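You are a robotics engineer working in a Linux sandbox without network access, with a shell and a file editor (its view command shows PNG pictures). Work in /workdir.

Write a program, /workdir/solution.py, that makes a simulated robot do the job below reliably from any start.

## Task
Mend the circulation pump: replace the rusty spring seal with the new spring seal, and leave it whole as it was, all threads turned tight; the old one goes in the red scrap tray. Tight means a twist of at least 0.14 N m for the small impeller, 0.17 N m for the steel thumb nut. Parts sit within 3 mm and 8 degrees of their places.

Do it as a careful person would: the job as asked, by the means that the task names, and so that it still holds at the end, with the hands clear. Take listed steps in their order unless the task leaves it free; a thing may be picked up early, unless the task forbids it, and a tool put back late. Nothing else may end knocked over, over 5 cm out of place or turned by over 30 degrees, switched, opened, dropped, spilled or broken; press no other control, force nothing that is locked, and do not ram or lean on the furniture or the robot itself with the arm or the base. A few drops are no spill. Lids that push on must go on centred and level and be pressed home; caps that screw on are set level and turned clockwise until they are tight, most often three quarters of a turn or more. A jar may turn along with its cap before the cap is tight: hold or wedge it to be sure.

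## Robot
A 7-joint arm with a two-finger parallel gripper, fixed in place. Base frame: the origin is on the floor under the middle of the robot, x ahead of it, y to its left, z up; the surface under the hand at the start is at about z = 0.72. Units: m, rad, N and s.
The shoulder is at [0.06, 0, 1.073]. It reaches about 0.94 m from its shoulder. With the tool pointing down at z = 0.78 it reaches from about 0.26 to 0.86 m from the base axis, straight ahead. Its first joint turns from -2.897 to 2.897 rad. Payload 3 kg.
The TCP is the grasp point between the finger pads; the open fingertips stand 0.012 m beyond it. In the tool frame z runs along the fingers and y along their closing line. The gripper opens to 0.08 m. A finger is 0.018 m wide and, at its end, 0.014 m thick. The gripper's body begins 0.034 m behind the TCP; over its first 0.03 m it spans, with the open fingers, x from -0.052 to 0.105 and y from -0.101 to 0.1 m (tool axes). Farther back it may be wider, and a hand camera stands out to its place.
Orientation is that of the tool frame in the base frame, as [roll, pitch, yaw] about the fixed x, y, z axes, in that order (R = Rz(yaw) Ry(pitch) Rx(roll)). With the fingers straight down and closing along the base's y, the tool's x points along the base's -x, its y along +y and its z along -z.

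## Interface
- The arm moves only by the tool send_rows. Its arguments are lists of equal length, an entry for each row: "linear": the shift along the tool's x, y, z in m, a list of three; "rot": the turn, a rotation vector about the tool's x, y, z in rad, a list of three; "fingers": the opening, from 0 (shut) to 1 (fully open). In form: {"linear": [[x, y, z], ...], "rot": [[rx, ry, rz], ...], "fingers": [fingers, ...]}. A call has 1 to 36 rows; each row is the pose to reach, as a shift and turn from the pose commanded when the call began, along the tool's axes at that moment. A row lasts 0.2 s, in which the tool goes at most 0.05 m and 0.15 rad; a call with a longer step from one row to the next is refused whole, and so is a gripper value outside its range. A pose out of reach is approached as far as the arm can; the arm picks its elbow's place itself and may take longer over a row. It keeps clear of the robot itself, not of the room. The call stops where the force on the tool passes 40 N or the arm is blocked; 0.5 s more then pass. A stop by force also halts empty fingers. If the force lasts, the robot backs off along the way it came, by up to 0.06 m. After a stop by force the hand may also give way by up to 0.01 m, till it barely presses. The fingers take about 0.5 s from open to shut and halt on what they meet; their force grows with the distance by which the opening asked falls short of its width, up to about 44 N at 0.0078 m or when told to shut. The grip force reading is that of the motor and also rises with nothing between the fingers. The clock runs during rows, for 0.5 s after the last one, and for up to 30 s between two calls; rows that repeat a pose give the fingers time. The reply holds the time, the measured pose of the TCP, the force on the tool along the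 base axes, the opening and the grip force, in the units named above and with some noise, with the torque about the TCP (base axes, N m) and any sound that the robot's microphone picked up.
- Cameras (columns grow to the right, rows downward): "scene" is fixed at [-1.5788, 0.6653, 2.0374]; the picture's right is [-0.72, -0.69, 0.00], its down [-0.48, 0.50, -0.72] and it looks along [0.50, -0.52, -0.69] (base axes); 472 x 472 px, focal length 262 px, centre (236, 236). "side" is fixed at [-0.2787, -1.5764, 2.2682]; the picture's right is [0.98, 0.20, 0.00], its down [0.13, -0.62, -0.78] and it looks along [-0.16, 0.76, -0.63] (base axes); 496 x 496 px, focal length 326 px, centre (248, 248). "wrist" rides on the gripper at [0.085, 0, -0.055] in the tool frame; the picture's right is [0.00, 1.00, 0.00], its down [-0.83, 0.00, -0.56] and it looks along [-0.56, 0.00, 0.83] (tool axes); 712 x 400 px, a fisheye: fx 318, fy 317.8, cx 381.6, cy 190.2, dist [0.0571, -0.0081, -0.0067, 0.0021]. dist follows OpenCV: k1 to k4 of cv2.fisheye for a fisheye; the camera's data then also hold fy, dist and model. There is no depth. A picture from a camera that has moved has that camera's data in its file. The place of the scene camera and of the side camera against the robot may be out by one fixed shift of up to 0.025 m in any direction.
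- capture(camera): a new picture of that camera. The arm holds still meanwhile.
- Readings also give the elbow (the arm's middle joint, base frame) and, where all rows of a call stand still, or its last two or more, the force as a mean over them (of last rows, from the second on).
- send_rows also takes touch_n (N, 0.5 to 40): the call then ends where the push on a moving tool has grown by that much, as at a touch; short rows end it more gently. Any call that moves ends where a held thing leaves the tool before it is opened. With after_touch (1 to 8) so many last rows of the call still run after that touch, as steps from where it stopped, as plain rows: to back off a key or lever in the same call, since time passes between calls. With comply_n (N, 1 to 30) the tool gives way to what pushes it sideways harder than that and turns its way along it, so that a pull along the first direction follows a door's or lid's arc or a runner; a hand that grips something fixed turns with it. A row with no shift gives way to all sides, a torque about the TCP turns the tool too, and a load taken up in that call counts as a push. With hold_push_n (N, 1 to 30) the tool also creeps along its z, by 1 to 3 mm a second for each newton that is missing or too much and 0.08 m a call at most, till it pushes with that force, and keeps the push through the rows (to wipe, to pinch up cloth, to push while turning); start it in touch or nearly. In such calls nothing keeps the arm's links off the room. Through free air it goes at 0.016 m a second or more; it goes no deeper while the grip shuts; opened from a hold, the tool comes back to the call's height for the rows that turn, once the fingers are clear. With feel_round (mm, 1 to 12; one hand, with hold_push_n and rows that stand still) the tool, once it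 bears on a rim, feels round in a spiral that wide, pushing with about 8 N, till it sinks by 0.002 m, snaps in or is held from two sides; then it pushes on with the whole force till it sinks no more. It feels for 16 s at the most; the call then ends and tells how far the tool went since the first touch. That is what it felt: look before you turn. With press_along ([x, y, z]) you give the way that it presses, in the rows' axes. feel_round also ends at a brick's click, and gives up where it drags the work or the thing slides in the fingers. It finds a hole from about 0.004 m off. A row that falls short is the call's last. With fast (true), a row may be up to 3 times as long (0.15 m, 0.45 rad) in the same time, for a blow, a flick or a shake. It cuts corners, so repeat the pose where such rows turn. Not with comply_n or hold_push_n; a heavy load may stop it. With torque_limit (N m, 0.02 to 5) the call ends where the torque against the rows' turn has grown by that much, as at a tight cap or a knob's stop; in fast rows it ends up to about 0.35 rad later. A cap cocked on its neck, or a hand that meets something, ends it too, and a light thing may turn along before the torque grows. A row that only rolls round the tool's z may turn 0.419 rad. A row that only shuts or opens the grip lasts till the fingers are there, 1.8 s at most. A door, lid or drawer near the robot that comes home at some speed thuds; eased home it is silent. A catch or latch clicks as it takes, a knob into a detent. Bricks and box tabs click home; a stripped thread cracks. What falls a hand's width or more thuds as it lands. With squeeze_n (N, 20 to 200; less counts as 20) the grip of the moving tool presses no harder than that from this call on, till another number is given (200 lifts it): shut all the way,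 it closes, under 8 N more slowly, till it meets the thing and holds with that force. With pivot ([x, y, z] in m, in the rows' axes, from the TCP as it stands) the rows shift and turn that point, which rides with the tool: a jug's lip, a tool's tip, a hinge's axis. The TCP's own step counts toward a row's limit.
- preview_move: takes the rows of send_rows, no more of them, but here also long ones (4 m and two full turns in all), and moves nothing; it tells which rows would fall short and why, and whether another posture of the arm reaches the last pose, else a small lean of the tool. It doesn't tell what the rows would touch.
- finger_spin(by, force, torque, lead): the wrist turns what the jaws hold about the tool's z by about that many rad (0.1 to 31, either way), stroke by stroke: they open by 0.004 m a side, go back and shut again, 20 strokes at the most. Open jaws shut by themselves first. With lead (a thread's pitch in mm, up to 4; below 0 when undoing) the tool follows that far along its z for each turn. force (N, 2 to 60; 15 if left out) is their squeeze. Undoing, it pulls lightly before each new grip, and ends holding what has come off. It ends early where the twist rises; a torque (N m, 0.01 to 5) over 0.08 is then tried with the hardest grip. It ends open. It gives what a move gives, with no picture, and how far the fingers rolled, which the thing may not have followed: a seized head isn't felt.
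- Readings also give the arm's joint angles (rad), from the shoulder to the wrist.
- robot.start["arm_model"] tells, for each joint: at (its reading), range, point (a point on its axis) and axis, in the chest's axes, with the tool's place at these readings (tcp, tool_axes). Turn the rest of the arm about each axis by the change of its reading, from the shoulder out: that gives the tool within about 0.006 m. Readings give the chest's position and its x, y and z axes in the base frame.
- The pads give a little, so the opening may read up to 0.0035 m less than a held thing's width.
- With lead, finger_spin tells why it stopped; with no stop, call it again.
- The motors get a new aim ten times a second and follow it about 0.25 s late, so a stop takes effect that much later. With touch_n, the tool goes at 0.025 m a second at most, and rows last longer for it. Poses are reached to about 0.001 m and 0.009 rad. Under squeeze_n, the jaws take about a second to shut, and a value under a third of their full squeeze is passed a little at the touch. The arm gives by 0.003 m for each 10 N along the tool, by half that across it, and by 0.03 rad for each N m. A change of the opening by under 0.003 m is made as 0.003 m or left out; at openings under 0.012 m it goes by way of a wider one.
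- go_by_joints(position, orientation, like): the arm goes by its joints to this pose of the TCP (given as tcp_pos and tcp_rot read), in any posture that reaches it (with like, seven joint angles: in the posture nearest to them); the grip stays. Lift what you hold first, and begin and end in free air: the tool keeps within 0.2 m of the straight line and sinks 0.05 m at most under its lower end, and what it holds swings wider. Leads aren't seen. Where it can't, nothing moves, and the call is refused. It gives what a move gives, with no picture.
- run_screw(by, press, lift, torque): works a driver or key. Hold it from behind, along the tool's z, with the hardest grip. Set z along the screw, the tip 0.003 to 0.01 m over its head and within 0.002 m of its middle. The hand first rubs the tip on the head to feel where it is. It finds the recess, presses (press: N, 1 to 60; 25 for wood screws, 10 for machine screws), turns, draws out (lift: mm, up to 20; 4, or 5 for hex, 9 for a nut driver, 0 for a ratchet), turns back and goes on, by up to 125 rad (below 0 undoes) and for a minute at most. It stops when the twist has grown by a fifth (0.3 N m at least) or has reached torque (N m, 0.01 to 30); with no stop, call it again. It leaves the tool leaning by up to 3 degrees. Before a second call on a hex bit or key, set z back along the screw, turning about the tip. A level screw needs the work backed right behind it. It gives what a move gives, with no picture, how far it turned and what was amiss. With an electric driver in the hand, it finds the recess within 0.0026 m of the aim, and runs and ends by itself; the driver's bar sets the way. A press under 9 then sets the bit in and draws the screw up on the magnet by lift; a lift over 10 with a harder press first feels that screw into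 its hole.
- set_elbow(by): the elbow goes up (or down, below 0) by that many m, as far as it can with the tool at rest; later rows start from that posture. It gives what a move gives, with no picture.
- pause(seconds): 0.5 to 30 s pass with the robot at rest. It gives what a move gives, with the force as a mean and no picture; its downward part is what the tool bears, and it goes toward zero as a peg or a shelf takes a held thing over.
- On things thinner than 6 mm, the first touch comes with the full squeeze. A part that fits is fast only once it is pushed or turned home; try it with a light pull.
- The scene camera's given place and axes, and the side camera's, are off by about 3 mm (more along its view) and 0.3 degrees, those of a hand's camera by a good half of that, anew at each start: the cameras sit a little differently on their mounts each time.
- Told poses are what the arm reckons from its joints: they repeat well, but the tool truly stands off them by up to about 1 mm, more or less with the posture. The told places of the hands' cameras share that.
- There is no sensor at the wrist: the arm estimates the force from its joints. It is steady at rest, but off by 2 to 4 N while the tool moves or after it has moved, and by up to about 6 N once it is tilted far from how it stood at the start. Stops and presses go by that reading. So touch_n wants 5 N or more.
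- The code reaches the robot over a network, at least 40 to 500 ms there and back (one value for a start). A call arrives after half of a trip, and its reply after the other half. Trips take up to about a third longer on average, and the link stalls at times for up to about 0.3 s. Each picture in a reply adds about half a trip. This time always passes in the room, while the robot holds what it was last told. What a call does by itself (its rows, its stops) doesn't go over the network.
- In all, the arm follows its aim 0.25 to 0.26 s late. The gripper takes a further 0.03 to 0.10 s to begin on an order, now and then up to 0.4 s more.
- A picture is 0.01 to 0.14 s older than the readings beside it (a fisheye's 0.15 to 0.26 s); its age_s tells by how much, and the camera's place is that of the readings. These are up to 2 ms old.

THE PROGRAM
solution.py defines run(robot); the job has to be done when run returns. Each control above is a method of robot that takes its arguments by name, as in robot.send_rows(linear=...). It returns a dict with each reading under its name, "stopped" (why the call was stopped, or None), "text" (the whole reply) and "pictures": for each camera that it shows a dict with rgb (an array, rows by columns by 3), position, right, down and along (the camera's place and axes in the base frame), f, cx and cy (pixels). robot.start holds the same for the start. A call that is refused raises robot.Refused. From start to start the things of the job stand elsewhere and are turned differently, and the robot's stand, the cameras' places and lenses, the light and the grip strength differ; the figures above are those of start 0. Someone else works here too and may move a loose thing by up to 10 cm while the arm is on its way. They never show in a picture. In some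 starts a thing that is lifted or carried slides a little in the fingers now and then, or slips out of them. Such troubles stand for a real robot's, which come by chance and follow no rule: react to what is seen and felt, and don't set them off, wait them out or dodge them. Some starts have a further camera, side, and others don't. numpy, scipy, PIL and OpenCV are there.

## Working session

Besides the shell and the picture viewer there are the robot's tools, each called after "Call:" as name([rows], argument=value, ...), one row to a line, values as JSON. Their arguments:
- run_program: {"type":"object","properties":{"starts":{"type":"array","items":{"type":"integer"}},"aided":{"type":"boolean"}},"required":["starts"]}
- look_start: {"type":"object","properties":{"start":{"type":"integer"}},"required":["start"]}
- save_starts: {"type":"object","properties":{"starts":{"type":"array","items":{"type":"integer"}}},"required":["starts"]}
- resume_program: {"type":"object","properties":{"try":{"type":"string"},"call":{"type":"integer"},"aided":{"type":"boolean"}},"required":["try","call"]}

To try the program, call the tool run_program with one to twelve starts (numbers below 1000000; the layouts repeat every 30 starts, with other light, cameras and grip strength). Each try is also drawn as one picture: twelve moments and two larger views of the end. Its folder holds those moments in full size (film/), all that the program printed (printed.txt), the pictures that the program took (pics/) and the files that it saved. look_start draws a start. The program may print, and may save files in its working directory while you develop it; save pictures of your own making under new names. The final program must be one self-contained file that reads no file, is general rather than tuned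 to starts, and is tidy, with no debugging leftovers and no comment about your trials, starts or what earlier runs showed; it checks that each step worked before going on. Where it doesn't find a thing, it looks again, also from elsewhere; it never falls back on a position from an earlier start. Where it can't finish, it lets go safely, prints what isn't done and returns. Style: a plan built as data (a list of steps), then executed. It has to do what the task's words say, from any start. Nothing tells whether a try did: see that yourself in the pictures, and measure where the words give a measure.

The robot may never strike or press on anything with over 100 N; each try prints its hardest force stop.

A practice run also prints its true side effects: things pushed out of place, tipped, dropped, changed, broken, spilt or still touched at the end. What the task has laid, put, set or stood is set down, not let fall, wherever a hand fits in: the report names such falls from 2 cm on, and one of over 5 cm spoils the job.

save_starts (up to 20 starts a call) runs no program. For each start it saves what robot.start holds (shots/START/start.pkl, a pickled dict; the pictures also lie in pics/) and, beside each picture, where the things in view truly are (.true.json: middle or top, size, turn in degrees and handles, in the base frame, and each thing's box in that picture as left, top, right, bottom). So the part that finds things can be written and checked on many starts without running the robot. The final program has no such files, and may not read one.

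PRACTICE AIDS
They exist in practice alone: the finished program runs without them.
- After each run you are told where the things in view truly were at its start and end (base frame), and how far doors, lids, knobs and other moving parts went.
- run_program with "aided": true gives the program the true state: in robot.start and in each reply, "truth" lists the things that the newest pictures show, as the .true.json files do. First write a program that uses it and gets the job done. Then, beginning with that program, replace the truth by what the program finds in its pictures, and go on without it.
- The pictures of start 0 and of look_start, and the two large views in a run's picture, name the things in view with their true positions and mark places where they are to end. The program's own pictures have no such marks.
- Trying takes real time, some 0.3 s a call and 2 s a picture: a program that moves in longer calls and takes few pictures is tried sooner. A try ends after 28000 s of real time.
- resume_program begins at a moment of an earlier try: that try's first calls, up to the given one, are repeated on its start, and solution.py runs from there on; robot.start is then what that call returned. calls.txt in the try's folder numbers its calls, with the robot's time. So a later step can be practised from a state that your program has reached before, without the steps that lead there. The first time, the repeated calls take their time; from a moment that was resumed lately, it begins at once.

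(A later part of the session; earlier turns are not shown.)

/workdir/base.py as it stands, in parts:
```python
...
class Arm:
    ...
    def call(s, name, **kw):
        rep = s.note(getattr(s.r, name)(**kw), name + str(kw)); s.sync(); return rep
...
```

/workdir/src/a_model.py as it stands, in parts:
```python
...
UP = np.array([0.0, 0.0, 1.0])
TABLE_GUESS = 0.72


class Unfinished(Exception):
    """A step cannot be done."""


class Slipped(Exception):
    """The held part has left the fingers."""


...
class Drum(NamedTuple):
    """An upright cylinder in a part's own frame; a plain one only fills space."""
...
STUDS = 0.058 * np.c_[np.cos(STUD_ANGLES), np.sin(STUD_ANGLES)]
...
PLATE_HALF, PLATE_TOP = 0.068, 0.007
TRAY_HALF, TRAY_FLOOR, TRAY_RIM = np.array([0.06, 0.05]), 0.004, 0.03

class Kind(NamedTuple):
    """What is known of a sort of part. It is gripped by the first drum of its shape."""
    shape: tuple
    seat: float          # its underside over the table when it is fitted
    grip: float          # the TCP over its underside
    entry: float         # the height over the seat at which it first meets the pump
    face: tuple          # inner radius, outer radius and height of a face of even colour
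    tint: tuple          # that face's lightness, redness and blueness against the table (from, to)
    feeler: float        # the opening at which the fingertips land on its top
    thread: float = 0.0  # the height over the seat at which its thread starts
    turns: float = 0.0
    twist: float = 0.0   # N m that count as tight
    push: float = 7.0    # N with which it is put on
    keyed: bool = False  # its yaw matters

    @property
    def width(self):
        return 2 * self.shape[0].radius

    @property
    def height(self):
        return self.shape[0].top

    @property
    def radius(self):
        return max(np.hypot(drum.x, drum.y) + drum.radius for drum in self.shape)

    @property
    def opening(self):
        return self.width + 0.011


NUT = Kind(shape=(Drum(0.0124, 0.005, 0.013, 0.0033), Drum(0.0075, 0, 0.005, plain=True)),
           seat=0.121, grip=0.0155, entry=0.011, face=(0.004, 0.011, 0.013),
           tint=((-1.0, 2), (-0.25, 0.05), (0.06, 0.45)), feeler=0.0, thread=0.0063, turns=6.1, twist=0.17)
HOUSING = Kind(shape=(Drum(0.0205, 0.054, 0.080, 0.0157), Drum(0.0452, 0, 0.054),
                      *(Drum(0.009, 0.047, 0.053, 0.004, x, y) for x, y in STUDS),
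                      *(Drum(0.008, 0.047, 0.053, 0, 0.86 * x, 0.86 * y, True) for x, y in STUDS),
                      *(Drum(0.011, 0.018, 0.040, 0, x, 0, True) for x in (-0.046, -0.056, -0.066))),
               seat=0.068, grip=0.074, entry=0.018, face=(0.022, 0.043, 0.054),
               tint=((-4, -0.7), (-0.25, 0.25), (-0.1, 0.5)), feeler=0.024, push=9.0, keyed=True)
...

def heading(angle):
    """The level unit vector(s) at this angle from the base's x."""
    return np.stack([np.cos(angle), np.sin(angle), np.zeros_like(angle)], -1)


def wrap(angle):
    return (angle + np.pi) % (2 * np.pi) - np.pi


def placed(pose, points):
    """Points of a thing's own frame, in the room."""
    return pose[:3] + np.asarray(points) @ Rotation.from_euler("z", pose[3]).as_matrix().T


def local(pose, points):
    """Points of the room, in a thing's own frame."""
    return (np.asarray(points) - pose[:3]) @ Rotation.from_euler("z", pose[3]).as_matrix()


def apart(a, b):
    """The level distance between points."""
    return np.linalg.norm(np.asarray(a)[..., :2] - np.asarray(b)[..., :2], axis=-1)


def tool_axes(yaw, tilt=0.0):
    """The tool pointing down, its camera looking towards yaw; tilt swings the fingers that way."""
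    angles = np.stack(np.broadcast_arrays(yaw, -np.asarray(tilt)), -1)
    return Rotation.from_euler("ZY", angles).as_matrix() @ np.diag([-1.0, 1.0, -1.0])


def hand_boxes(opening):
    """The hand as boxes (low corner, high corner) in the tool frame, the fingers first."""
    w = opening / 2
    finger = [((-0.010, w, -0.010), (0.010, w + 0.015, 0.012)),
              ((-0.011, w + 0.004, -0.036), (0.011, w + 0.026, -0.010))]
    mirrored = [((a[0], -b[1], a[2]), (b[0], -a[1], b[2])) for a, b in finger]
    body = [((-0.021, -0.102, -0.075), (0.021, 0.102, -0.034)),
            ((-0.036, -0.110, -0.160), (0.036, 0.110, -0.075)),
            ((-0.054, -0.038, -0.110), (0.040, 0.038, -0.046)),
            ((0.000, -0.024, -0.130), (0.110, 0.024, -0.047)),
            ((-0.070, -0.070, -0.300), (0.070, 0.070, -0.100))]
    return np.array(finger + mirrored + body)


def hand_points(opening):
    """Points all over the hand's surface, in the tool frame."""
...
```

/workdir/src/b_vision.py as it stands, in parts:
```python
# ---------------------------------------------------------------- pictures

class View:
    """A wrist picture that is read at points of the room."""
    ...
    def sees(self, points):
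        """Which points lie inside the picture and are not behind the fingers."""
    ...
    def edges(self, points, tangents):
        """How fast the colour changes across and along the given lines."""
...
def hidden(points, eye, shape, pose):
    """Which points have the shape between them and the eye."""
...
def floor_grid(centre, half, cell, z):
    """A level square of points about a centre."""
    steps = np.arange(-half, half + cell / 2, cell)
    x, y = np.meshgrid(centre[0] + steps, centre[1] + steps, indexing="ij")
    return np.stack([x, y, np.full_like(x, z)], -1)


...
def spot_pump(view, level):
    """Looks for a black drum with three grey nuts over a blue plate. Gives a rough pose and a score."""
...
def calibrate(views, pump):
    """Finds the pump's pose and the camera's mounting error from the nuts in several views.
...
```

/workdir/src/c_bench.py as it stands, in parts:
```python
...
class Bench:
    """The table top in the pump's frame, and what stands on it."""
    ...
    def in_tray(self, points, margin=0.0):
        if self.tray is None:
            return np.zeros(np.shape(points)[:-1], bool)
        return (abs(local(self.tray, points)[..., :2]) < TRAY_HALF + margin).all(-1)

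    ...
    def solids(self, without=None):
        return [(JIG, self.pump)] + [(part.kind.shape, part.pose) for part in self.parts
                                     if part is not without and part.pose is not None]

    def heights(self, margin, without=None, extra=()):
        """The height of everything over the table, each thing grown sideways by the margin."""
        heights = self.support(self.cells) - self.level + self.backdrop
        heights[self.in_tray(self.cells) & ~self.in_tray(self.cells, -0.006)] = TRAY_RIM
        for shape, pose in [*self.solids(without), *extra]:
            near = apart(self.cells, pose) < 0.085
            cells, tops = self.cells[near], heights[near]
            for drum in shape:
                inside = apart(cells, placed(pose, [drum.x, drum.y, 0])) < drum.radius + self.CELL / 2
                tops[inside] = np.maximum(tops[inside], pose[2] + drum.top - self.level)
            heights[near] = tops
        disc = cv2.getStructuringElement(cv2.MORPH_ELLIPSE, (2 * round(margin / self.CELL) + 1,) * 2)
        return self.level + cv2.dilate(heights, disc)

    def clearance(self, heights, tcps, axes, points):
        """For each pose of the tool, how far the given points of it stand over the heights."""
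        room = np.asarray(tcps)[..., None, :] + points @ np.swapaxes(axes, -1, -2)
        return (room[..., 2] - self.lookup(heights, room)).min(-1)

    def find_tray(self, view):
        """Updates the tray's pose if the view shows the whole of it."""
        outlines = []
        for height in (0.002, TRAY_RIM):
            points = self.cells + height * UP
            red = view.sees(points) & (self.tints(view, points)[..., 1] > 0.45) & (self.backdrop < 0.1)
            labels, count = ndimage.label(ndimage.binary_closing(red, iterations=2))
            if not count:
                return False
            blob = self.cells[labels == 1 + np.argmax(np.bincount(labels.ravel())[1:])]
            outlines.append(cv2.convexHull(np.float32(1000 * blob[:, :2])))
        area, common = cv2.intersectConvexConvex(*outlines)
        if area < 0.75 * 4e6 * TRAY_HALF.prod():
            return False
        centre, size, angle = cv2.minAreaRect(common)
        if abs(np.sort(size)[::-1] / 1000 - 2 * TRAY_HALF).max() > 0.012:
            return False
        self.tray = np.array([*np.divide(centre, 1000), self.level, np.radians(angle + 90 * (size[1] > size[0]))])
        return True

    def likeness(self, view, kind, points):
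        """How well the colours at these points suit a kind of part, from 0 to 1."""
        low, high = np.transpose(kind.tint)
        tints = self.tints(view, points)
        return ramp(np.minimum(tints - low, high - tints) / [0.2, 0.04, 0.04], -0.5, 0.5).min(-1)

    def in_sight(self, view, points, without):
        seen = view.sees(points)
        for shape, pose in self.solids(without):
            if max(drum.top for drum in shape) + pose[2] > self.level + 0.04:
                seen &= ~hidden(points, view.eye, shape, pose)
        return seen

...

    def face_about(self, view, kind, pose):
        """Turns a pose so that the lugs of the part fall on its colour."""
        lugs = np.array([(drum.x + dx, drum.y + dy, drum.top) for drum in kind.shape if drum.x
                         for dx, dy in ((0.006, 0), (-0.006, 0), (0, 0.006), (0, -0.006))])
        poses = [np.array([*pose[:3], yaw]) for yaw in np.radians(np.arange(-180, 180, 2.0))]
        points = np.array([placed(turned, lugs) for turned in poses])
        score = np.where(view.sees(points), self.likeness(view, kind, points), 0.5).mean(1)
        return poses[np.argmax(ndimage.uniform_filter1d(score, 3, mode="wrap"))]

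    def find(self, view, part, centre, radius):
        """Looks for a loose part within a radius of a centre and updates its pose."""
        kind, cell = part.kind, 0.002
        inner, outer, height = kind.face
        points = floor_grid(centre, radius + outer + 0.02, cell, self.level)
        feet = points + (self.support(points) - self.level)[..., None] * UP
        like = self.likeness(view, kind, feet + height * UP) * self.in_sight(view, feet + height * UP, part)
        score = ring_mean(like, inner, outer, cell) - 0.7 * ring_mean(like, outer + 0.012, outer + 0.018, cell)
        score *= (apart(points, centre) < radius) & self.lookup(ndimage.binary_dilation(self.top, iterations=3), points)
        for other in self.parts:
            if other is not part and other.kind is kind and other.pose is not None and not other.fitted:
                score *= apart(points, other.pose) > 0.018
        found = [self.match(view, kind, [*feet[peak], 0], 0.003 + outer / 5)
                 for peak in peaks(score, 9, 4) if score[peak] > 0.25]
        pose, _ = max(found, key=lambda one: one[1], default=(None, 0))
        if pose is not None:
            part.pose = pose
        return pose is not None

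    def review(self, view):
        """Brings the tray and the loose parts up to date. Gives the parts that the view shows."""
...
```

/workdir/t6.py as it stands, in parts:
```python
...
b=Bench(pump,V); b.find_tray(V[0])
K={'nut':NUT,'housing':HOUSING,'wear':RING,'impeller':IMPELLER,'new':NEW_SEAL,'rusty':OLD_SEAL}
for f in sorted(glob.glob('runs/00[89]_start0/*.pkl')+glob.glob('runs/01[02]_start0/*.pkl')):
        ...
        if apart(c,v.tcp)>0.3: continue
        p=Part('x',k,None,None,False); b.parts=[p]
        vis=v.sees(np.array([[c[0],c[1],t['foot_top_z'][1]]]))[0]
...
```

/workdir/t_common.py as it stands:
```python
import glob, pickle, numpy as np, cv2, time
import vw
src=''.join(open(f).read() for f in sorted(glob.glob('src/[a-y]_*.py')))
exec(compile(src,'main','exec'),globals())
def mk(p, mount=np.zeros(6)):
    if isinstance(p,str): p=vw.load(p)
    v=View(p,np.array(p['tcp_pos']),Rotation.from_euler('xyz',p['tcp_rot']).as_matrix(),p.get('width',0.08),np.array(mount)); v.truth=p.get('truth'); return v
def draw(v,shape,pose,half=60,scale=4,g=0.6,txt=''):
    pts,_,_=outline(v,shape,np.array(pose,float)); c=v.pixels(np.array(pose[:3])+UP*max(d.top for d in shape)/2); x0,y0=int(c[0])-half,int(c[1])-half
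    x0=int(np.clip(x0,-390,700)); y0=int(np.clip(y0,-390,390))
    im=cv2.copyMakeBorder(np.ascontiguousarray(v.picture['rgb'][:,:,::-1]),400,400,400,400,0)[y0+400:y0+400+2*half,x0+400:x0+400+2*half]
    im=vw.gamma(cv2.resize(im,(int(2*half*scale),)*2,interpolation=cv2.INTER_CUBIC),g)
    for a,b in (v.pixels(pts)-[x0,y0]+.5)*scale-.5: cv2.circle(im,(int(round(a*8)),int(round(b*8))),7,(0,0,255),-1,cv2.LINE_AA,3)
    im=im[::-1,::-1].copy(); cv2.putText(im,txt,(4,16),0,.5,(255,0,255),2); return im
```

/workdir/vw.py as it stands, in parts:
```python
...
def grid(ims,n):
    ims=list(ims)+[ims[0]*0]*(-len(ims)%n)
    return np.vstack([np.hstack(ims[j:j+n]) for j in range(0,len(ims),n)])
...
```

```bash
cd /workdir && python3 - <<'EOF'
import re
s=open('src/a_model.py').read()
s=s.replace('''class Unfinished(Exception):
    """A step cannot be done."""


class Slipped(Exception):
    """The held part has left the fingers."""
''','''class Setback(Exception):
    """A step has gone wrong."""


class Slipped(Setback):
    """The held part has left the fingers."""
''')
a=s.index('class Kind(NamedTuple):'); b=s.index('def heading(angle):')
s=s[:a]+'''class Kind(NamedTuple):
    """What is known of a sort of part. It is gripped by the first drum of its shape."""
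    shape: tuple
    seat: float          # its underside over the table when it is fitted
    grip: float          # the TCP over its underside
    entry: float         # the height over the seat below which it may meet the pump
    face: tuple          # inner radius, outer radius and height of a face of even colour
    tint: tuple          # that face's lightness, redness and blueness against the table (from, to)
    feeler: float        # the opening at which the fingertips land on its top
    rest: float = 0.0    # the height over the seat at which its thread or push fit begins
    turns: float = 0.0   # of its thread
    twist: float = 0.0   # N m that count as tight
    push: float = 7.0    # N with which it is pressed home
    keyed: bool = False  # its yaw matters

    @property
    def width(self):
        return 2 * self.shape[0].radius

    @property
    def height(self):
        return self.shape[0].top

    @property
    def radius(self):
        return max(np.hypot(drum.x, drum.y) + drum.radius for drum in self.shape)

    @property
    def opening(self):
        return self.width + 0.01

    def grip_height(self, tilt):
        """The TCP over the underside, with the corners of tilted fingers clear of the ground."""
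        return np.maximum(self.grip, 0.0015 + FINGERTIP * np.cos(tilt) + 0.0105 * abs(np.sin(tilt)))


NUT = Kind(shape=(Drum(0.0124, 0.005, 0.013, 0.0033), Drum(0.0075, 0, 0.005, plain=True)),
           seat=0.121, grip=0.0155, entry=0.011, face=(0.004, 0.011, 0.013),
           tint=((-1.0, 2), (-0.25, 0.05), (0.06, 0.45)), feeler=0.0, rest=0.0063, turns=6.1, twist=0.17)
HOUSING = Kind(shape=(Drum(0.0205, 0.054, 0.080, 0.0157), Drum(0.0452, 0, 0.054),
                      *(Drum(0.009, 0.047, 0.053, 0.004, x, y) for x, y in STUDS),
                      *(Drum(0.008, 0.047, 0.053, 0, 0.86 * x, 0.86 * y, True) for x, y in STUDS),
                      *(Drum(0.011, 0.018, 0.040, 0, x, 0, True) for x in (-0.046, -0.056, -0.066))),
               seat=0.068, grip=0.074, entry=0.064, face=(0.022, 0.043, 0.054),
               tint=((-4, -0.7), (-0.25, 0.25), (-0.1, 0.5)), feeler=0.024, push=10.0, keyed=True)
RING = Kind(shape=(Drum(0.0193, 0, 0.0084, 0.0155),),
            seat=0.1074, grip=0.0135, entry=0.011, face=(0.0155, 0.019, 0.0084),
            tint=((-1.5, 2), (0.0, 0.45), (-3, -0.25)), feeler=0.034)
IMPELLER = Kind(shape=(Drum(0.015, 0.0205, 0.031, 0.0115), Drum(0.0282, 0.0076, 0.019)),
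                seat=0.087, grip=0.0335, entry=0.012, face=(0.017, 0.027, 0.02),
                tint=((-0.7, 2), (-0.15, 0.05), (0.035, 0.3)), feeler=0.013, rest=0.0045, turns=3.2, twist=0.14)
NEW_SEAL = Kind(shape=(Drum(0.0113, 0, 0.016, 0.005),),
                seat=0.071, grip=0.0165, entry=0.028, face=(0.005, 0.0095, 0.016),
                tint=((-1.2, 2), (-3, -0.2), (0.42, 3)), feeler=0.015, rest=0.016, push=22.0)
OLD_SEAL = NEW_SEAL._replace(tint=((-4, -0.5), (-0.2, 0.5), (-0.4, 0.4)))


@dataclass(eq=False)
class Part:
    kind: Kind
    home: np.ndarray         # its pose in the whole pump
    pose: np.ndarray = None  # where it was last seen; None while it is held or lost
    fitted: bool = True      # it is on its stud, shaft or seat
    spot: np.ndarray = None  # a place on the table that is kept for it


'''+s[b:]
s=s.replace('TABLE_GUESS = 0.72\n','TABLE_GUESS = 0.72\nFINGERTIP = 0.012\nFULL_OPENING = 0.08\n')
s=s.replace('(0.010, w + 0.015, 0.012))','(0.010, w + 0.015, FINGERTIP))')
open('src/a_model.py','w').write(s)

s=open('src/c_bench.py').read()
a=s.index('    def face_about('); b=s.index('    def find(self')
s=s[:a]+'''    def face_about(self, view, kind, pose):
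        """Turns a pose so that the lugs and the outlet of the part fall on its colour."""
        body = [drum for drum in kind.shape if not drum.x]
        lugs = np.array([(drum.x + dx, drum.y + dy, drum.top) for drum in kind.shape if drum.x
                         for dx, dy in ((0.006, 0), (-0.006, 0), (0, 0.006), (0, -0.006))])
        poses = [np.array([*pose[:3], yaw]) for yaw in np.radians(np.arange(-180, 180, 2.0))]
        points = np.array([placed(turned, lugs) for turned in poses])
        ground = view.eye + (points - view.eye) * ((pose[2] - view.eye[2]) / (points - view.eye)[..., 2:])
        telling = view.sees(points) & ~hidden(ground, view.eye, body, pose)
        score = np.where(telling, self.likeness(view, kind, points), 0.6).mean(1)
        return poses[np.argmax(ndimage.uniform_filter1d(score, 3, mode="wrap"))]

'''+s[b:]
s=s.replace('''    def heights(self, margin, without=None, extra=()):''','''    def heights(self, margin, without=None):''').replace('for shape, pose in [*self.solids(without), *extra]:','for shape, pose in self.solids(without):')
s=s.replace('''    def find_tray(self, view):''','''    def free_spots(self, part, shoulder):
        """Places on the table for a part. Those cost least that are near, roomy and far from the edges."""
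        cells, gap, radius = self.cells[::4, ::4], self.rim_gap[::4, ::4], part.kind.radius
        free = (gap > radius + 0.005) & ~self.in_tray(cells, radius + 0.01)
        free &= (abs(self.flat[::4, ::4, :2]) > PLATE_HALF + radius + 0.005).any(-1)
        wishes = [(0.08, gap), (0.15, apart(cells, self.pump)), (apart(cells, shoulder), 0.68)]
        if part.kind is HOUSING:
            wishes.append((0.18, apart(cells, self.tray)))
        for other in self.parts:
            pose = other.spot if other.fitted else other.pose
            if other is not part and pose is not None:
                touching = radius + other.kind.radius
                free &= other.fitted | (apart(cells, pose) > touching + 0.012)
                wishes.append((0.16 if HOUSING in (part.kind, other.kind) else touching + 0.04, apart(cells, pose)))
        costs = apart(cells, part.home) + 3 * sum(np.maximum(least - given, 0) for least, given in wishes)
        return cells[free], costs[free]

    def tray_spots(self):
        """Places on the tray's floor; the middle costs least."""
        spots = floor_grid([0, 0], 0.02, 0.01, TRAY_FLOOR).reshape(-1, 3)
        return placed(self.tray, spots), 3 * apart(spots, [0, 0])

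    def find_tray(self, view):''')
open('src/c_bench.py','w').write(s.rstrip('\n')+'\n\n\n')
EOF
cat > src/d_arm.py <<'EOF'
# ---------------------------------------------------------------- the arm

class Arm:
    """Moves the hand, and keeps track of the pose that the robot was last told.

    A row is a shift and a turn in the tool's axes, and an opening. The wrist angle is that of
    the last joint from the middle of its range; it grows as the hand turns clockwise.
    """
    SWING = 2.45
    ROLL_PER_ROW = 0.41

    def __init__(self, robot):
        model = robot.start["arm_model"]
        self.robot, self.wrist_middle = robot, np.mean(model["range"][-1])
        self.shoulder = np.add(robot.start["chest position"], model["point"][1])
        self.read(robot.start)
        self.aim_at_reading()
        self.opening, self.tilt = self.width, np.arctan2(-self.axes[2, 0], -self.axes[2, 2])
        self.load = None

    def read(self, reply):
        self.tcp = np.array(reply["tcp_pos"], float)
        self.axes = Rotation.from_euler("xyz", reply["tcp_rot"]).as_matrix()
        self.width, self.wrist = reply["width"], reply["joint angles"][-1] - self.wrist_middle

    def aim_at_reading(self):
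        self.aim, self.aim_axes = self.tcp, self.axes
        self.yaw = np.arctan2(-self.axes[0, 1], self.axes[1, 1])

    def bearing(self, points):
        offset = np.asarray(points)[..., :2] - self.shoulder[:2]
        return np.arctan2(offset[..., 1], offset[..., 0])

    def turn_to(self, tcps, yaws):
        """The turn that brings the hand to a yaw at a place, and the wrist angle there."""
        unturned = self.wrist + wrap(self.bearing(tcps) - self.bearing(self.tcp))
        wrist = wrap(unturned + self.yaw - yaws)
        return unturned - wrist, wrist

    def yaw_for(self, tcp, wrist):
        """The yaw that the hand has at a place with this wrist angle."""
        return self.yaw + self.turn_to(tcp, self.yaw)[1] - wrist

    def stretch(self, tcps, axes):
        """How much of its length the arm needs for these poses of the tool."""
        along = axes[..., 2]
        wrist = tcps - 0.207 * along - self.shoulder
        outward = wrist - (wrist * along).sum(-1, keepdims=True) * along
        outward /= np.linalg.norm(outward, axis=-1, keepdims=True)
        return np.linalg.norm(wrist - 0.088 * outward, axis=-1) / 0.712

    def send(self, rows, **options):
        """Runs one call. Tells whether it ended at the touch or the torque that was asked for."""
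        rows = np.array(rows, float)
        reply = self.robot.send_rows(linear=rows[:, :3].tolist(), rot=rows[:, 3:6].tolist(),
                                     fingers=np.clip(rows[:, 6] / FULL_OPENING, 0, 1).tolist(), **options)
        self.read(reply)
        self.opening, stop = rows[-1, 6], reply["stopped"] or ""
        shift = self.aim_axes @ rows[-1, :3]
        if "row's line" in stop:
            self.aim = self.aim + shift * (shift @ (self.tcp - self.aim)) / (shift @ shift + 1e-12)
        elif stop or "hold_push_n" in options:
            self.aim_at_reading()
        else:
            self.aim = self.aim + shift
            self.aim_axes = self.aim_axes @ Rotation.from_rotvec(rows[-1, 3:6]).as_matrix()
            self.yaw = np.arctan2(-self.aim_axes[0, 1], self.aim_axes[1, 1])
        if self.load and ("left the tool" in stop or self.width < self.load - 0.004):
            raise Slipped("the part has left the fingers")
        if np.linalg.norm(self.tcp - self.aim) > 0.012:
            self.aim_at_reading()
            raise Setback("the arm has fallen short")
        if stop and "asked" not in stop and "hold_push_n" not in options:
            raise Setback(stop)
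        return bool(stop)

    def path(self, tcp, yaw, tilt, step):
        """Poses [x, y, z, yaw, tilt] along a straight line from the present aim on."""
        start = np.array([*self.aim, self.yaw, self.tilt])
        goal = np.array([*tcp, self.yaw + (0 if yaw is None else self.turn_to(tcp, yaw)[0]),
                         self.tilt if tilt is None else tilt])
        count = max(np.linalg.norm((goal - start)[:3]) / step, np.linalg.norm((goal - start)[3:]) / 0.125, 1)
        return np.linspace(start, goal, int(np.ceil(count)) + 1)

    def move(self, tcp, yaw=None, tilt=None, opening=None, step=0.047, **options):
        """Goes along a straight line and comes to rest. Tells whether a touch ended the move."""
        path = self.path(tcp, yaw, tilt, step)
        path = np.vstack([path[1:], path[-1]])
        for poses in np.array_split(path, int(np.ceil(len(path) / 24))):
            turns = Rotation.from_matrix(self.aim_axes.T @ tool_axes(poses[:, 3], poses[:, 4])).as_rotvec()
            openings = np.full(len(poses), self.opening if opening is None else opening)
            try:
                if self.send(np.c_[(poses[:, :3] - self.aim) @ self.aim_axes, turns, openings], **options):
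                    return True
            except Setback:
                self.tilt = np.arctan2(-self.axes[2, 0], -self.axes[2, 2])
                raise
            self.tilt = poses[-1, 4]
        if not options:
            self.ease_aim_to_reading()
        return False

    def ease_aim_to_reading(self):
        """Keeps the reckoned aim from drifting away from the robot's own."""
        off = Rotation.from_matrix(self.aim_axes.T @ self.axes).as_rotvec()
        self.aim = self.aim + 0.3 * (self.tcp - self.aim)
        self.aim_axes = self.aim_axes @ Rotation.from_rotvec(0.3 * off).as_matrix()

    def settle(self, tcp, yaw=None):
        """Goes to a place in free air and trims away what it misses by."""
        self.move(tcp, yaw, 0.0)
        for _ in range(2):
            if apart(tcp, self.tcp) > 0.0005:
                self.move(self.aim + 0.7 * (tcp - self.tcp))

    def rise(self, z, **options):
        return self.move([*self.aim[:2], z], **options)

    def lower(self, z, force=6.0, slow=0.018):
        """Goes down by feel, the last stretch slowly. Tells whether a touch ended the move."""
        return any(self.move([*self.aim[:2], goal], step=step, touch_n=force)
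                   for goal, step in ((z + slow, 0.005), (z, 0.0015)) if self.aim[2] > goal + 0.001)

    def set_fingers(self, opening, **options):
        self.send([(0, 0, 0, 0, 0, 0, opening)], **options)

    def roll_angles(self, angle, per_row):
        count = int(np.ceil(abs(angle) / per_row + 1e-6))
        return np.arange(1, count + 1) * angle / count

    def roll(self, angle, per_row=ROLL_PER_ROW, **options):
        """Turns the hand clockwise on the spot. Tells whether the torque ended the turn."""
        return self.send([(0, 0, 0, 0, 0, a, self.opening) for a in self.roll_angles(angle, per_row)], **options)

    def stroke(self, way, rise, shut, wide=None):
        """Grips, turns over the wrist's whole swing and follows the thread; with wide, lets go and turns back."""
        angles = self.roll_angles(way * self.SWING - self.wrist, self.ROLL_PER_ROW)
        rows = [(0, 0, shut), *((0, angle, shut) for angle in angles), (rise, angles[-1], shut)]
        if wide:
            back = angles[-1] + self.roll_angles(-2 * way * self.SWING, self.ROLL_PER_ROW)
            rows += [(rise, angle, wide) for angle in (angles[-1], *back)]
        self.send([(0, 0, -up, 0, 0, angle, opening) for up, angle, opening in rows])


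EOF
cat > src/e_mechanic.py <<'EOF'
# ---------------------------------------------------------------- the work

@dataclass
class Hold:
    """How a part sits in the hand."""
    part: Part
    offset: np.ndarray       # its origin in the tool frame
    turn: float              # its yaw less the hand's
    seen: np.ndarray = None  # its origin as the wrist camera makes it out


NUTS = ("left nut", "right nut", "rear nut")
KINDS = {**dict.fromkeys(NUTS, NUT), "housing": HOUSING, "wear ring": RING, "impeller": IMPELLER,
         "rusty seal": OLD_SEAL, "new seal": NEW_SEAL}


class Mechanic:
    """The skills that the plan is made of."""
    HOVER = 0.06
    TILTS = np.radians([0, -15, -28, -40, -52, 14, 28])
    LOOKOUTS = ((-0.02, 0.16, 0), (-0.02, -0.12, 0), (-0.02, 0.36, 0), (0.02, 0.1, -1), (0.02, -0.08, 1),
                (-0.08, 0.0, 0))

    def __init__(self, robot):
        self.robot, self.arm = robot, Arm(robot)
        self.mount, self.bench, self.hold, self.parts = np.zeros(6), None, None, {}

    # ------------------------------------------------------------ looking

    def look(self):
        picture = self.robot.capture(camera="wrist")["pictures"]["wrist"]
        return View(picture, self.arm.tcp, self.arm.axes, self.arm.width, self.mount)

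    def look_from(self, tcp, yaw, tilt=-0.3):
        """Looks from a place, or from as near to it as the arm reaches with ease."""
        while self.arm.stretch(tcp, tool_axes(yaw, tilt)) > 0.96:
            tcp = tcp - 0.01 * heading(self.arm.bearing(tcp))
        if self.bench:
            self.travel(tcp, yaw, tilt)
        else:
            self.arm.move(tcp, yaw, tilt)
        return self.look()

    def look_about(self, near=None):
        """Yields views of the table, first those of a likely place."""
        pump, (right, left) = self.bench.pump, self.bench.span
        likely = [] if near is None else [(*local(pump, near[:3])[:2], 0)]
        for u, v, side in [*likely, *self.LOOKOUTS]:
            place = [np.clip(u, -0.1, 0.03), np.clip(v, right + 0.08, left - 0.13), 0.22]
            yield self.look_from(placed(pump, place), pump[3] + side * 1.3)

    def search(self, part, near=None):
        for view in self.look_about(near):
            self.bench.review(view)
            if self.bench.find(view, part, view.tcp, 0.26):
                return
        raise Setback("a part is not to be seen on the table")

    def search_tray(self):
        if not any(self.bench.find_tray(view) for view in self.look_about(self.bench.tray)):
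            raise Setback("the red tray is not to be seen")

    def find_pump(self):
        """Gives the pump's rough pose and a view of it from above."""
        arm, ahead = self.arm, self.arm.bearing(self.arm.tcp)
        for swing in (None, 0.0, 0.6, 1.2, 0.4, -0.4, -1.2):
            if swing is None:
                view = self.look()
            else:
                view = self.look_from(arm.shoulder + 0.45 * heading(ahead + swing) + 0.03 * UP, ahead + swing, 0.0)
            pump, score = spot_pump(view, TABLE_GUESS)
            if score > 0.15:
                bearing = arm.bearing(pump)
                view = self.look_from(pump[:3] + 0.35 * UP - 0.04 * heading(bearing), bearing)
                pump, score = spot_pump(view, TABLE_GUESS)
                if score > 0.3:
                    return pump, view
        raise Setback("the pump is not to be seen")

    # ------------------------------------------------------------ getting about

    def travel(self, tcp, yaw, tilt=0.0, opening=None):
        """Takes the hand up, across and down, high enough to clear everything on the way."""
        arm, bench = self.arm, self.bench
        points = hand_points(max(arm.opening, opening or 0))
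        if self.hold:
            rim = self.hold.offset + self.hold.part.kind.radius * heading(np.arange(24) * np.pi / 12)
            points = np.vstack([points, rim])
        heights = bench.heights(0.012)
        if apart(tcp, arm.aim) > 0.03:  # a loose part may have been moved into the way
            heights = np.maximum(heights, bench.level + HOUSING.height)
        path = arm.path(tcp, yaw, tilt, 0.01)
        room = bench.clearance(heights, path[:, :3], tool_axes(path[:, 3], path[:, 4]), points)
        floor = (path[:, 2] - room).max() + 0.014
        if floor > arm.aim[2] + 0.001:
            arm.rise(floor)
        arm.move([*tcp[:2], max(tcp[2], floor)], yaw, tilt, opening)
        if floor > tcp[2] + 0.001:
            arm.move(tcp, step=0.035)

    def choose_hand(self, part, feet, costs, tilts):
        """The best foot, yaw and tilt for the hand to hold a part that stands on one of the feet."""
        arm, bench, kind = self.arm, self.bench, part.kind
        yaws, tilts = (grid.ravel() for grid in np.meshgrid(arm.yaw + np.arange(24) * np.pi / 12, tilts))
        axes, points = tool_axes(yaws, tilts), hand_points(kind.opening)
        charts = {margin: bench.heights(margin, part) for margin in (0.003, 0.012)}
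        best, choice = np.inf, None
        for index in np.argsort(costs)[:150]:
            if costs[index] > best:
                break
            foot = feet[index]
            tcps = foot + kind.grip_height(tilts)[:, None] * UP
            free, roomy = (bench.clearance(chart + margin * (chart > foot[2] + 0.005), tcps, axes, points) > 0
                           for margin, chart in charts.items())
            turns, wrists = arm.turn_to(tcps, yaws)
            free &= (abs(wrists) < arm.SWING) & (arm.stretch(tcps, axes) < 1)
            if kind.keyed and not self.hold:
                free &= abs(arm.turn_to(part.home, yaws + part.home[3] - part.pose[3])[1]) < arm.SWING
            total = costs[index] + 0.15 * ~roomy + 0.01 * abs(turns) + 0.3 * (tilts != 0) + 0.2 * abs(tilts)
            pick = np.argmin(np.where(free, total, np.inf))
            if free[pick] and total[pick] < best:
                best, choice = total[pick], (foot, yaws[pick], tilts[pick])
        if choice is None:
            raise Setback("there is no room for the hand")
        return choice

    def hovers_over(self, foot, yaw, tilt):
        arm = self.arm
        return apart(foot, arm.tcp) < 0.015 and abs(wrap(yaw - arm.yaw)) < 0.1 and abs(tilt - arm.tilt) < 0.1

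    # ------------------------------------------------------------ holding

    def grip(self, part):
        """Shuts the fingers on a part. Tells whether they have it."""
        arm, kind = self.arm, part.kind
        arm.set_fingers(kind.width - 0.008)
        if not -0.0038 < arm.width - kind.width < 0.002:
            arm.set_fingers(kind.opening)
            return False
        offset = (part.pose[:3] - arm.tcp) @ arm.axes * [1, 0, 1]
        self.hold, arm.load, part.pose = Hold(part, offset, part.pose[3] - arm.yaw), kind.width, None
        return True

    def held_pose(self, offset=None):
        offset = self.hold.offset if offset is None else offset
        return np.array([*(self.arm.tcp + self.arm.axes @ offset), self.arm.yaw + self.hold.turn])

    def let_go(self):
        part = self.hold.part
        part.pose, self.hold, self.arm.load = self.held_pose(), None, None
        self.arm.set_fingers(part.kind.opening)

    def note_hold(self):
        """Takes down how a part that was just gripped looks in the hand. Tells whether it sits well."""
        pose, _ = self.bench.match(self.look(), self.hold.part.kind, self.held_pose(), 0.005)
        if pose is None or apart(pose, self.held_pose()) > 0.003:
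            return False
        self.hold.seen, self.hold.turn = (pose[:3] - self.arm.tcp) @ self.arm.axes, pose[3] - self.arm.yaw
        return True

    def recheck_hold(self):
        """Measures how far the part has slid or turned in the fingers. Tells whether it still sits well."""
        hold, kind = self.hold, self.hold.part.kind
        before = self.held_pose(hold.seen)
        pose, match = fit(self.look(), kind.shape, before, 0.007, "zw" if kind.keyed else "z", 0.15)
        if match < 0.35:
            return False
        slide = (pose - before)[:3] @ self.arm.axes
        hold.offset, hold.seen, hold.turn = hold.offset + slide, hold.seen + slide, hold.turn + (pose - before)[3]
        return hold.offset[2] < kind.grip + 0.004

    def note_slip(self):
        """Gives up the hold of a part that has fallen, and finds it again."""
        part, where = self.hold.part, self.held_pose()
        self.hold, self.arm.load, part.fitted = None, None, False
        self.arm.move(self.arm.aim + 0.02 * UP, opening=part.kind.opening)
        if apart(where, part.home) < 0.02 and self.feel_top(part) > -0.001:
            part.fitted = True
        else:
            part.pose = None
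            self.search(part, where)

    # ------------------------------------------------------------ loose parts

    def pick_up(self, part):
        """Grips a loose part, with the hand tilted where there is no other way."""
        arm, bench, kind = self.arm, self.bench, part.kind
        fresh = False
        for _ in range(12):
            if part.pose is None:
                self.search(part)
            foot, yaw, tilt = self.choose_hand(part, [part.pose[:3]], [0.0], self.TILTS)
            tcp = foot + kind.grip_height(tilt) * UP
            if fresh and self.hovers_over(foot, yaw, tilt):
                arm.move(tcp + self.HOVER * UP, opening=kind.opening)
                arm.lower(tcp[2], slow=0.008)
                if arm.tcp[2] < tcp[2] + 0.0025 and self.grip(part):
                    if self.note_hold():
                        return
                    self.let_go()
            self.travel(tcp + self.HOVER * UP, yaw, tilt, kind.opening)
            fresh = part in bench.review(self.look())
            if not fresh:
                part.pose = None
                self.search(part, foot)
        raise Setback("a loose part cannot be gripped")

    def set_down(self, spots):
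        """Stands the held part on the best of the places that spots() gives, and looks where it is."""
        arm, bench, part = self.arm, self.bench, self.hold.part
        tilt, looked = arm.tilt, False
        for _ in range(6):
            feet, costs = spots()
            costs = costs - 0.03 * (looked & (apart(feet, arm.tcp) < 0.006))
            foot, yaw, _ = self.choose_hand(part, feet, costs, [tilt])
            tcp = foot - tool_axes(yaw, tilt) @ self.hold.offset
            if looked and self.hovers_over(foot, yaw, tilt):
                arm.move(tcp + self.HOVER * UP)
                arm.lower(tcp[2] - 0.005)
                if arm.tcp[2] < tcp[2] + 0.0075:
                    self.let_go()
                    part.pose[2] = foot[2]
                    arm.rise(tcp[2] + self.HOVER)
                    if part not in bench.review(self.look()):
                        part.pose = None
                        self.search(part, foot)
                    return
            self.travel(tcp + self.HOVER * UP, yaw, tilt)
            bench.review(self.look())
            looked = True
        raise Setback("there is no place to set a part down")

    def put_aside(self):
        part = self.hold.part
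        self.set_down(lambda: self.bench.free_spots(part, self.arm.shoulder))

    def take(self, part):
        """Gets a part into the hand, from wherever it is."""
        if not self.hold:
            self.take_off(part) if part.fitted else self.pick_up(part)

    # ------------------------------------------------------------ at the pump

    def reach_round(self, part, way=0):
        """Puts the open fingers round a fitted part, with the wrist wound up for a turn that way."""
        arm, kind = self.arm, part.kind
        tcp = part.pose[:3] + kind.grip * UP
        yaw = arm.yaw_for(tcp, -way * arm.SWING) if way else part.home[3]
        self.travel(tcp + 0.022 * UP, yaw, 0.0, kind.opening)
        arm.settle(tcp + 0.022 * UP)
        if arm.lower(tcp[2], slow=0.0) and arm.tcp[2] > tcp[2] + 0.002:
            raise Setback("something is in the way of the fingers")

    def feel_top(self, part):
        """Presses the fingertips on a part's place. Gives how far its top stands over where it belongs."""
        arm, kind = self.arm, part.kind
        tcp = part.home[:3] + (kind.height + FINGERTIP) * UP
        above = tcp + (kind.rest + 0.016) * UP
        self.travel(above, arm.yaw if kind.turns else part.home[3], 0.0, kind.feeler)
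        arm.settle(above)
        arm.lower(tcp[2] - 0.004 - 0.0004 * kind.push, kind.push, slow=kind.rest + 0.014)
        height = arm.tcp[2] - tcp[2]
        part.pose = part.home + [0, 0, max(height, 0), 0]
        arm.rise(above[2])
        return height

    def unscrew(self, part):
        """Turns a part until a light pull lifts it off its thread."""
        arm, kind = self.arm, part.kind
        rise = kind.rest * arm.SWING / (np.pi * kind.turns)
        top = part.home[2] + kind.rest
        self.reach_round(part, -1)
        for _ in range(int(2 * kind.rest / rise) + 3):
            step = np.clip(top - part.pose[2], 0, rise)
            if top - part.pose[2] > 1.3 * rise:
                arm.stroke(-1, step, kind.width - 0.008, kind.opening)
                part.pose = part.pose + [0, 0, step, 0]
                continue
            arm.stroke(-1, step, kind.width - 0.008)
            part.pose, z = part.pose + [0, 0, step, 0], arm.aim[2]
            if not self.grip(part):
                raise Setback("the fingers have lost a threaded part")
            if not arm.rise(z + 0.007, step=0.0012, touch_n=7):
                return
            arm.rise(z)
            self.let_go()
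            part.pose[:2] = part.home[:2]
            arm.roll(arm.SWING - arm.wrist)
        raise Setback("a thread does not come undone")

    def offer(self, part):
        """Lowers the held part onto its stud, shaft or seat until it rests there."""
        arm, kind, hold = self.arm, part.kind, self.hold
        above = part.home[:3] + (kind.entry + 0.012) * UP

        def hand():
            yaw = arm.yaw_for(above, -arm.SWING) if kind.turns else part.home[3] - kind.keyed * hold.turn
            return above - tool_axes(yaw) @ hold.offset, yaw

        def height():
            return self.held_pose()[2] - part.home[2] - kind.rest

        self.travel(*hand())
        if not self.recheck_hold():
            return False
        arm.settle(*hand())
        arm.lower(arm.aim[2] - height() - 0.005, 7.0, slow=0.022)
        if height() > 0.002:
            self.recheck_hold()
        if height() > 0.002:
            arm.send([(0, 0, 0, 0, 0, 0, arm.opening)] * 3, hold_push_n=8, feel_round=4)
            arm.lower(arm.aim[2] - height() - 0.005, 7.0)
        return height() < 0.002

    def mount_part(self, part):
        """Fetches a loose part and brings it onto its place, still held."""
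        for _ in range(5):
            self.take(part)
            if self.arm.tilt == 0 and self.hold.seen is not None and self.offer(part):
                return
            self.put_aside()
        raise Setback("a part does not go onto its place")

    # ------------------------------------------------------------ steps of the plan

    def survey(self):
        """Measures the pump, the camera's mounting and the table, and finds the tray and the new seal."""
        arm, self.bench = self.arm, None
        pump, first = self.find_pump()
        views = [self.look_from(placed(pump, [-0.08, 0.16, 0.38]), pump[3]), first]
        views += [self.look_from(placed(pump, [0, 0, 0.21]), pump[3] + turn, 0.0) for turn in (1.57, 0, -1.57)]
        pump, self.mount, misses = calibrate(views, pump)
        if (misses < 2.5).sum() < 8:
            raise Setback("the pump's nuts are not seen clearly")
        top = NUT.seat + NUT.height + FINGERTIP
        arm.move(placed(pump, [*STUDS[0], top + 0.03]), opening=0.0)
        if not arm.lower(pump[2] + top - 0.012):
            raise Setback("no nut is felt where it is seen")
        pump[2] = arm.tcp[2] - top
        arm.move(arm.aim + 0.04 * UP, opening=NUT.opening)
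        pump, self.mount, _ = calibrate(views, pump)

        bench = self.bench = Bench(pump, views)
        places = dict(zip(NUTS, STUDS))
        for name, kind in KINDS.items():
            home = np.array([*placed(pump, [*places.get(name, (0, 0)), kind.seat]), pump[3]])
            self.parts[name] = Part(kind, home) if kind is NEW_SEAL else Part(kind, home, home.copy())
        bench.parts, seal, housing = list(self.parts.values()), self.parts["new seal"], self.parts["housing"]
        seal.fitted = False
        if not any(bench.find_tray(view) for view in views[:2]):
            self.search_tray()
        if not any(bench.find(view, seal, view.tcp, 0.3) for view in views):
            self.search(seal)
        feet, costs = bench.free_spots(housing, arm.shoulder)
        housing.spot = feet[np.argmin(costs)] if len(feet) else None

    def take_off(self, part):
        """Unscrews or lifts a part off the pump."""
        arm, kind = self.arm, part.kind
        if not part.fitted:
            return
        if kind.turns:
            self.unscrew(part)
        else:
            self.reach_round(part)
            if not self.grip(part):
                raise Setback("a part is not where it belongs")
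        z = arm.aim[2]
        if arm.rise(part.home[2] + kind.grip + kind.entry + 0.008, step=0.004, touch_n=30):
            arm.rise(z, step=0.004)
            self.let_go()
            raise Setback("a part does not come off")
        part.fitted = False

    def park(self, part):
        """Stands a part on the table, out of the way."""
        if self.hold or part.fitted or part.pose is None or part.pose[2] > self.bench.level + 0.02:
            self.take(part)
            self.put_aside()

    def scrap(self, part):
        """Stands a part in the red tray, unless it is seen to be there."""
        for _ in range(4):
            self.search_tray()
            if not self.hold and not part.fitted:
                if not self.bench.find(self.look(), part, self.bench.tray, 0.2):
                    self.search(part, part.pose)
                if self.bench.in_tray(part.pose[:3], -0.01):
                    return
            self.take(part)
            self.set_down(self.bench.tray_spots)
        raise Setback("the part is not in the tray")

    def put_on(self, part):
        """Puts a part in its place, and presses or screws it home."""
        arm, kind = self.arm, part.kind
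        if not part.fitted:
            self.mount_part(part)
            if kind.turns:
                arm.rise(arm.aim[2] - 0.0007)
                arm.stroke(1, -0.0007, arm.opening)
            else:
                arm.lower(part.home[2] + self.hold.offset[2] - 0.003 - 0.0004 * kind.push, kind.push, slow=0.03)
            self.let_go()
            part.fitted, part.pose = True, np.array([*part.home[:2], part.pose[2], part.home[3]])
        elif kind.turns:
            self.reach_round(part, 1)
        if kind.turns:
            self.run_down(part)
        if abs(self.feel_top(part)) > 0.0018:
            self.take_off(part)
            raise Setback("a part does not go home")

    def run_down(self, part):
        """Spins a part down its thread with a light grip, which slips once it is home."""
        arm, kind = self.arm, part.kind
        drop = kind.rest * arm.SWING / (np.pi * kind.turns)
        arm.roll(-arm.SWING - arm.wrist)
        arm.move(part.pose[:3] + kind.grip * UP)
        for _ in range(int(np.ceil(kind.rest / drop))):
            step = np.clip(part.pose[2] - part.home[2], 0, drop)
            arm.stroke(1, -step, kind.width - 0.005, kind.opening)
            part.pose = part.pose - [0, 0, step, 0]

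    def tighten(self, part):
        """Turns a part on with a hard grip until the wrist feels more than the twist that counts as tight."""
        arm, kind = self.arm, part.kind
        self.reach_round(part, 1)
        for _ in range(4):
            arm.set_fingers(0.0, squeeze_n=45)
            arm.roll(2.4, 0.12)
            arm.set_fingers(kind.opening)
            arm.roll(-1.0)
            arm.set_fingers(0.0)
            tight = arm.roll(0.9, 0.03, torque_limit=kind.twist + 0.07)
            arm.set_fingers(kind.opening, squeeze_n=200)
            if tight:
                return
            arm.roll(-arm.SWING - arm.wrist)
        raise Setback("a thread does not come tight")

    def withdraw(self):
        """Lifts the hand clear, and checks that the pump is whole."""
        pump = self.bench.pump
        self.look_from(placed(pump, [-0.03, 0, 0.3]), pump[3])
        found, score = spot_pump(self.look(), pump[2])
        if score < 0.25 or apart(found, pump) > 0.015:
            raise Setback("the pump does not look whole")

    # ------------------------------------------------------------ carrying out

    def perform(self, step):
        """Does a step, again after a setback. Gives the last setback if it never works out."""
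        slipped = False
        for _ in range(5):
            try:
                if slipped and self.hold:
                    self.note_slip()
                step.skill(self, *([self.parts[step.part]] if step.part else []))
                return None
            except (Setback, self.robot.Refused) as error:
                setback, slipped = error, isinstance(error, Slipped)
                print(f"{step}: {setback}")
        return setback

    def give_up(self):
        """Sets down what is in the hand and lifts the hand clear."""
        try:
            if self.hold:
                self.put_aside()
            self.arm.rise(max(self.arm.aim[2], TABLE_GUESS + 0.25))
        except (Setback, self.robot.Refused) as setback:
            print(f"The hand cannot be cleared: {setback}")


EOF
cat > src/f_plan.py <<'EOF'
# ---------------------------------------------------------------- the plan

class Step(NamedTuple):
    skill: object
    part: str = ""

    def __str__(self):
        return f"{self.skill.__name__.replace('_', ' ')} {self.part}".strip()


PLAN = [
    Step(Mechanic.survey),
    *(Step(skill, part) for part in (*NUTS, "housing", "wear ring", "impeller")
      for skill in (Mechanic.take_off, Mechanic.park)),
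    Step(Mechanic.take_off, "rusty seal"),
    Step(Mechanic.scrap, "rusty seal"),
    Step(Mechanic.put_on, "new seal"),
    Step(Mechanic.put_on, "impeller"),
    Step(Mechanic.tighten, "impeller"),
    Step(Mechanic.put_on, "wear ring"),
    Step(Mechanic.put_on, "housing"),
    *(Step(Mechanic.put_on, nut) for nut in NUTS),
    *(Step(Mechanic.tighten, nut) for nut in NUTS),
    Step(Mechanic.scrap, "rusty seal"),
    Step(Mechanic.withdraw),
]


def run(robot):
    mechanic = Mechanic(robot)
    for index, step in enumerate(PLAN):
        setback = mechanic.perform(step)
        if setback:
            mechanic.give_up()
            print("Not done:", "; ".join(map(str, PLAN[index:])))
            return
    print("The pump is mended, and the rusty seal is in the scrap tray.")
EOF
python3 t6.py | grep -o "housing[^|]*" | tr '\n' ';'
```

```text
Traceback (most recent call last):
  File "/workdir/t6.py", line 18, in <module>
    t0=time.time(); ok=b.find(v,p,c+[0.003,0.003,0],0.015)
                       ~~~~~~^^^^^^^^^^^^^^^^^^^^^^^^^^^^^
  File "main", line 554, in find
AttributeError: 'str' object has no attribute 'face'
```

```bash
cd /workdir && sed -i "s/Part('x',k,None,None,False)/Part(k,None,None,False)/" t6.py && python3 t6.py | grep -o "housing[^|]*" | sed 's/housing//; s/\[.*\]//' | tr '\n' ';'; echo; ls runs/016_start18/pics | head -8; cat runs/016_start18/pics/*wrist.json | head -c 900; echo; head -20 runs/016_start18/calls.txt | cut -c1-200; sed -n 300,330p runs/012_start0/calls.txt | cut -c1-160; df -h . | tail -1; du -sh runs
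```

```text
 d0.00  y-0.2; d0.18  y-0.1 ; d0.18  y-0.1 ; d0.19  y0.1 ; d0.18  y-0.2 ; d0.18  y-0.1 ; d0.18 MISS  ; d0.18  y-0.2 ; d0.18  y-0.1 ; d0.18  y-0.1 ; d0.18  y-0.1 ; d0.18  y-125.2 ; d0.08  y-0.4 ; d0.11  y0.1 ; d0.12  y0.2; d0.08  y89.0; d0.11  y0.8 ; d0.11  y0.7; d0.08  y-0.4 ; d0.18  y124.4 ; d0.18  y124.2 ; d0.18  y-11.7 ; d0.18  y125.0 ; d0.18  y123.7 ; d0.18  y-125.3 ; d0.18  y-12.8 ; d0.18  y-125.2 ; d0.18  y-125.2 ; d0.18  y-0.2 ;
000_scene.json
000_scene.png
000_side.json
000_side.png
000_wrist.json
000_wrist.png
006_wrist.json
006_wrist.png
{"position": [0.2827, 0.2902, 1.1034], "right": [0.0018, 1.0, 0.0003], "down": [0.8258, -0.0017, 0.564], "along": [0.564, -0.0007, -0.8258], "f": 318.0, "cx": 381.6, "cy": 190.2, "fy": 317.8, "dist": [0.0571, -0.0081, -0.0067, 0.0021], "model": "fisheye", "age_s": 0.232}{"position": [0.2997, 0.4128, 0.8544], "right": [-0.7081, 0.7061, -0.0004], "down": [0.5834, 0.5853, 0.563], "along": [0.3977, 0.3985, -0.8264], "f": 318.0, "cx": 381.6, "cy": 190.2, "fy": 317.8, "dist": [0.0571, -0.0081, -0.0067, 0.0021], "model": "fisheye", "age_s": 0.242}{"position": [0.3001, 0.4127, 0.7912], "right": [-0.7081, 0.7061, 0.0003], "down": [0.5834, 0.5848, 0.5635], "along": [0.3978, 0.3991, -0.8261], "f": 318.0, "cx": 381.6, "cy": 190.2, "fy": 317.8, "dist": [0.0571, -0.0081, -0.0067, 0.0021], "model": "fisheye", "age_s": 0.226}{"position": [0.2997, 0.4123, 0.975], "right": [-0.7083, 0.7059, -0.0002], "dow
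1 2.2 s send_rows
2 4.3 s send_rows
3 5.9 s send_rows
4 7.2 s send_rows
5 7.4 s capture
6 8.7 s send_rows
7 9.8 s send_rows
8 11.4 s send_rows
9 11.6 s capture
10 13.4 s send_rows
11 13.7 s capture
12 15.6 s send_rows
13 15.8 s capture
14 17.6 s send_rows
15 19.4 s send_rows
16 19.6 s capture
17 20.6 s send_rows
18 21.5 s send_rows
19 23.9 s send_rows
20 24.8 s send_rows
300 568.9 s capture
301 569.9 s send_rows
302 571.6 s send_rows
303 573.3 s send_rows
304 574.4 s send_rows
305 575.5 s send_rows
306 576.8 s send_rows
307 578.0 s send_rows
308 579.7 s send_rows
309 582.2 s send_rows
310 585.4 s send_rows
311 586.5 s send_rows
312 587.6 s send_rows
313 588.7 s send_rows
314 588.9 s capture
315 592.7 s send_rows
316 592.9 s capture
317 593.9 s send_rows
318 600.5 s send_rows
319 600.7 s capture
320 607.7 s send_rows
321 614.6 s send_rows
322 621.7 s send_rows
323 627.4 s send_rows
324 627.5 s capture
325 652.7 s finger_spin
326 652.9 s capture
327 654.1 s send_rows
328 655.2 s send_rows
329 656.7 s send_rows
330 657.6 s send_rows
/dev/vda        252G  2.1G   80G   3% /
623M	runs
```

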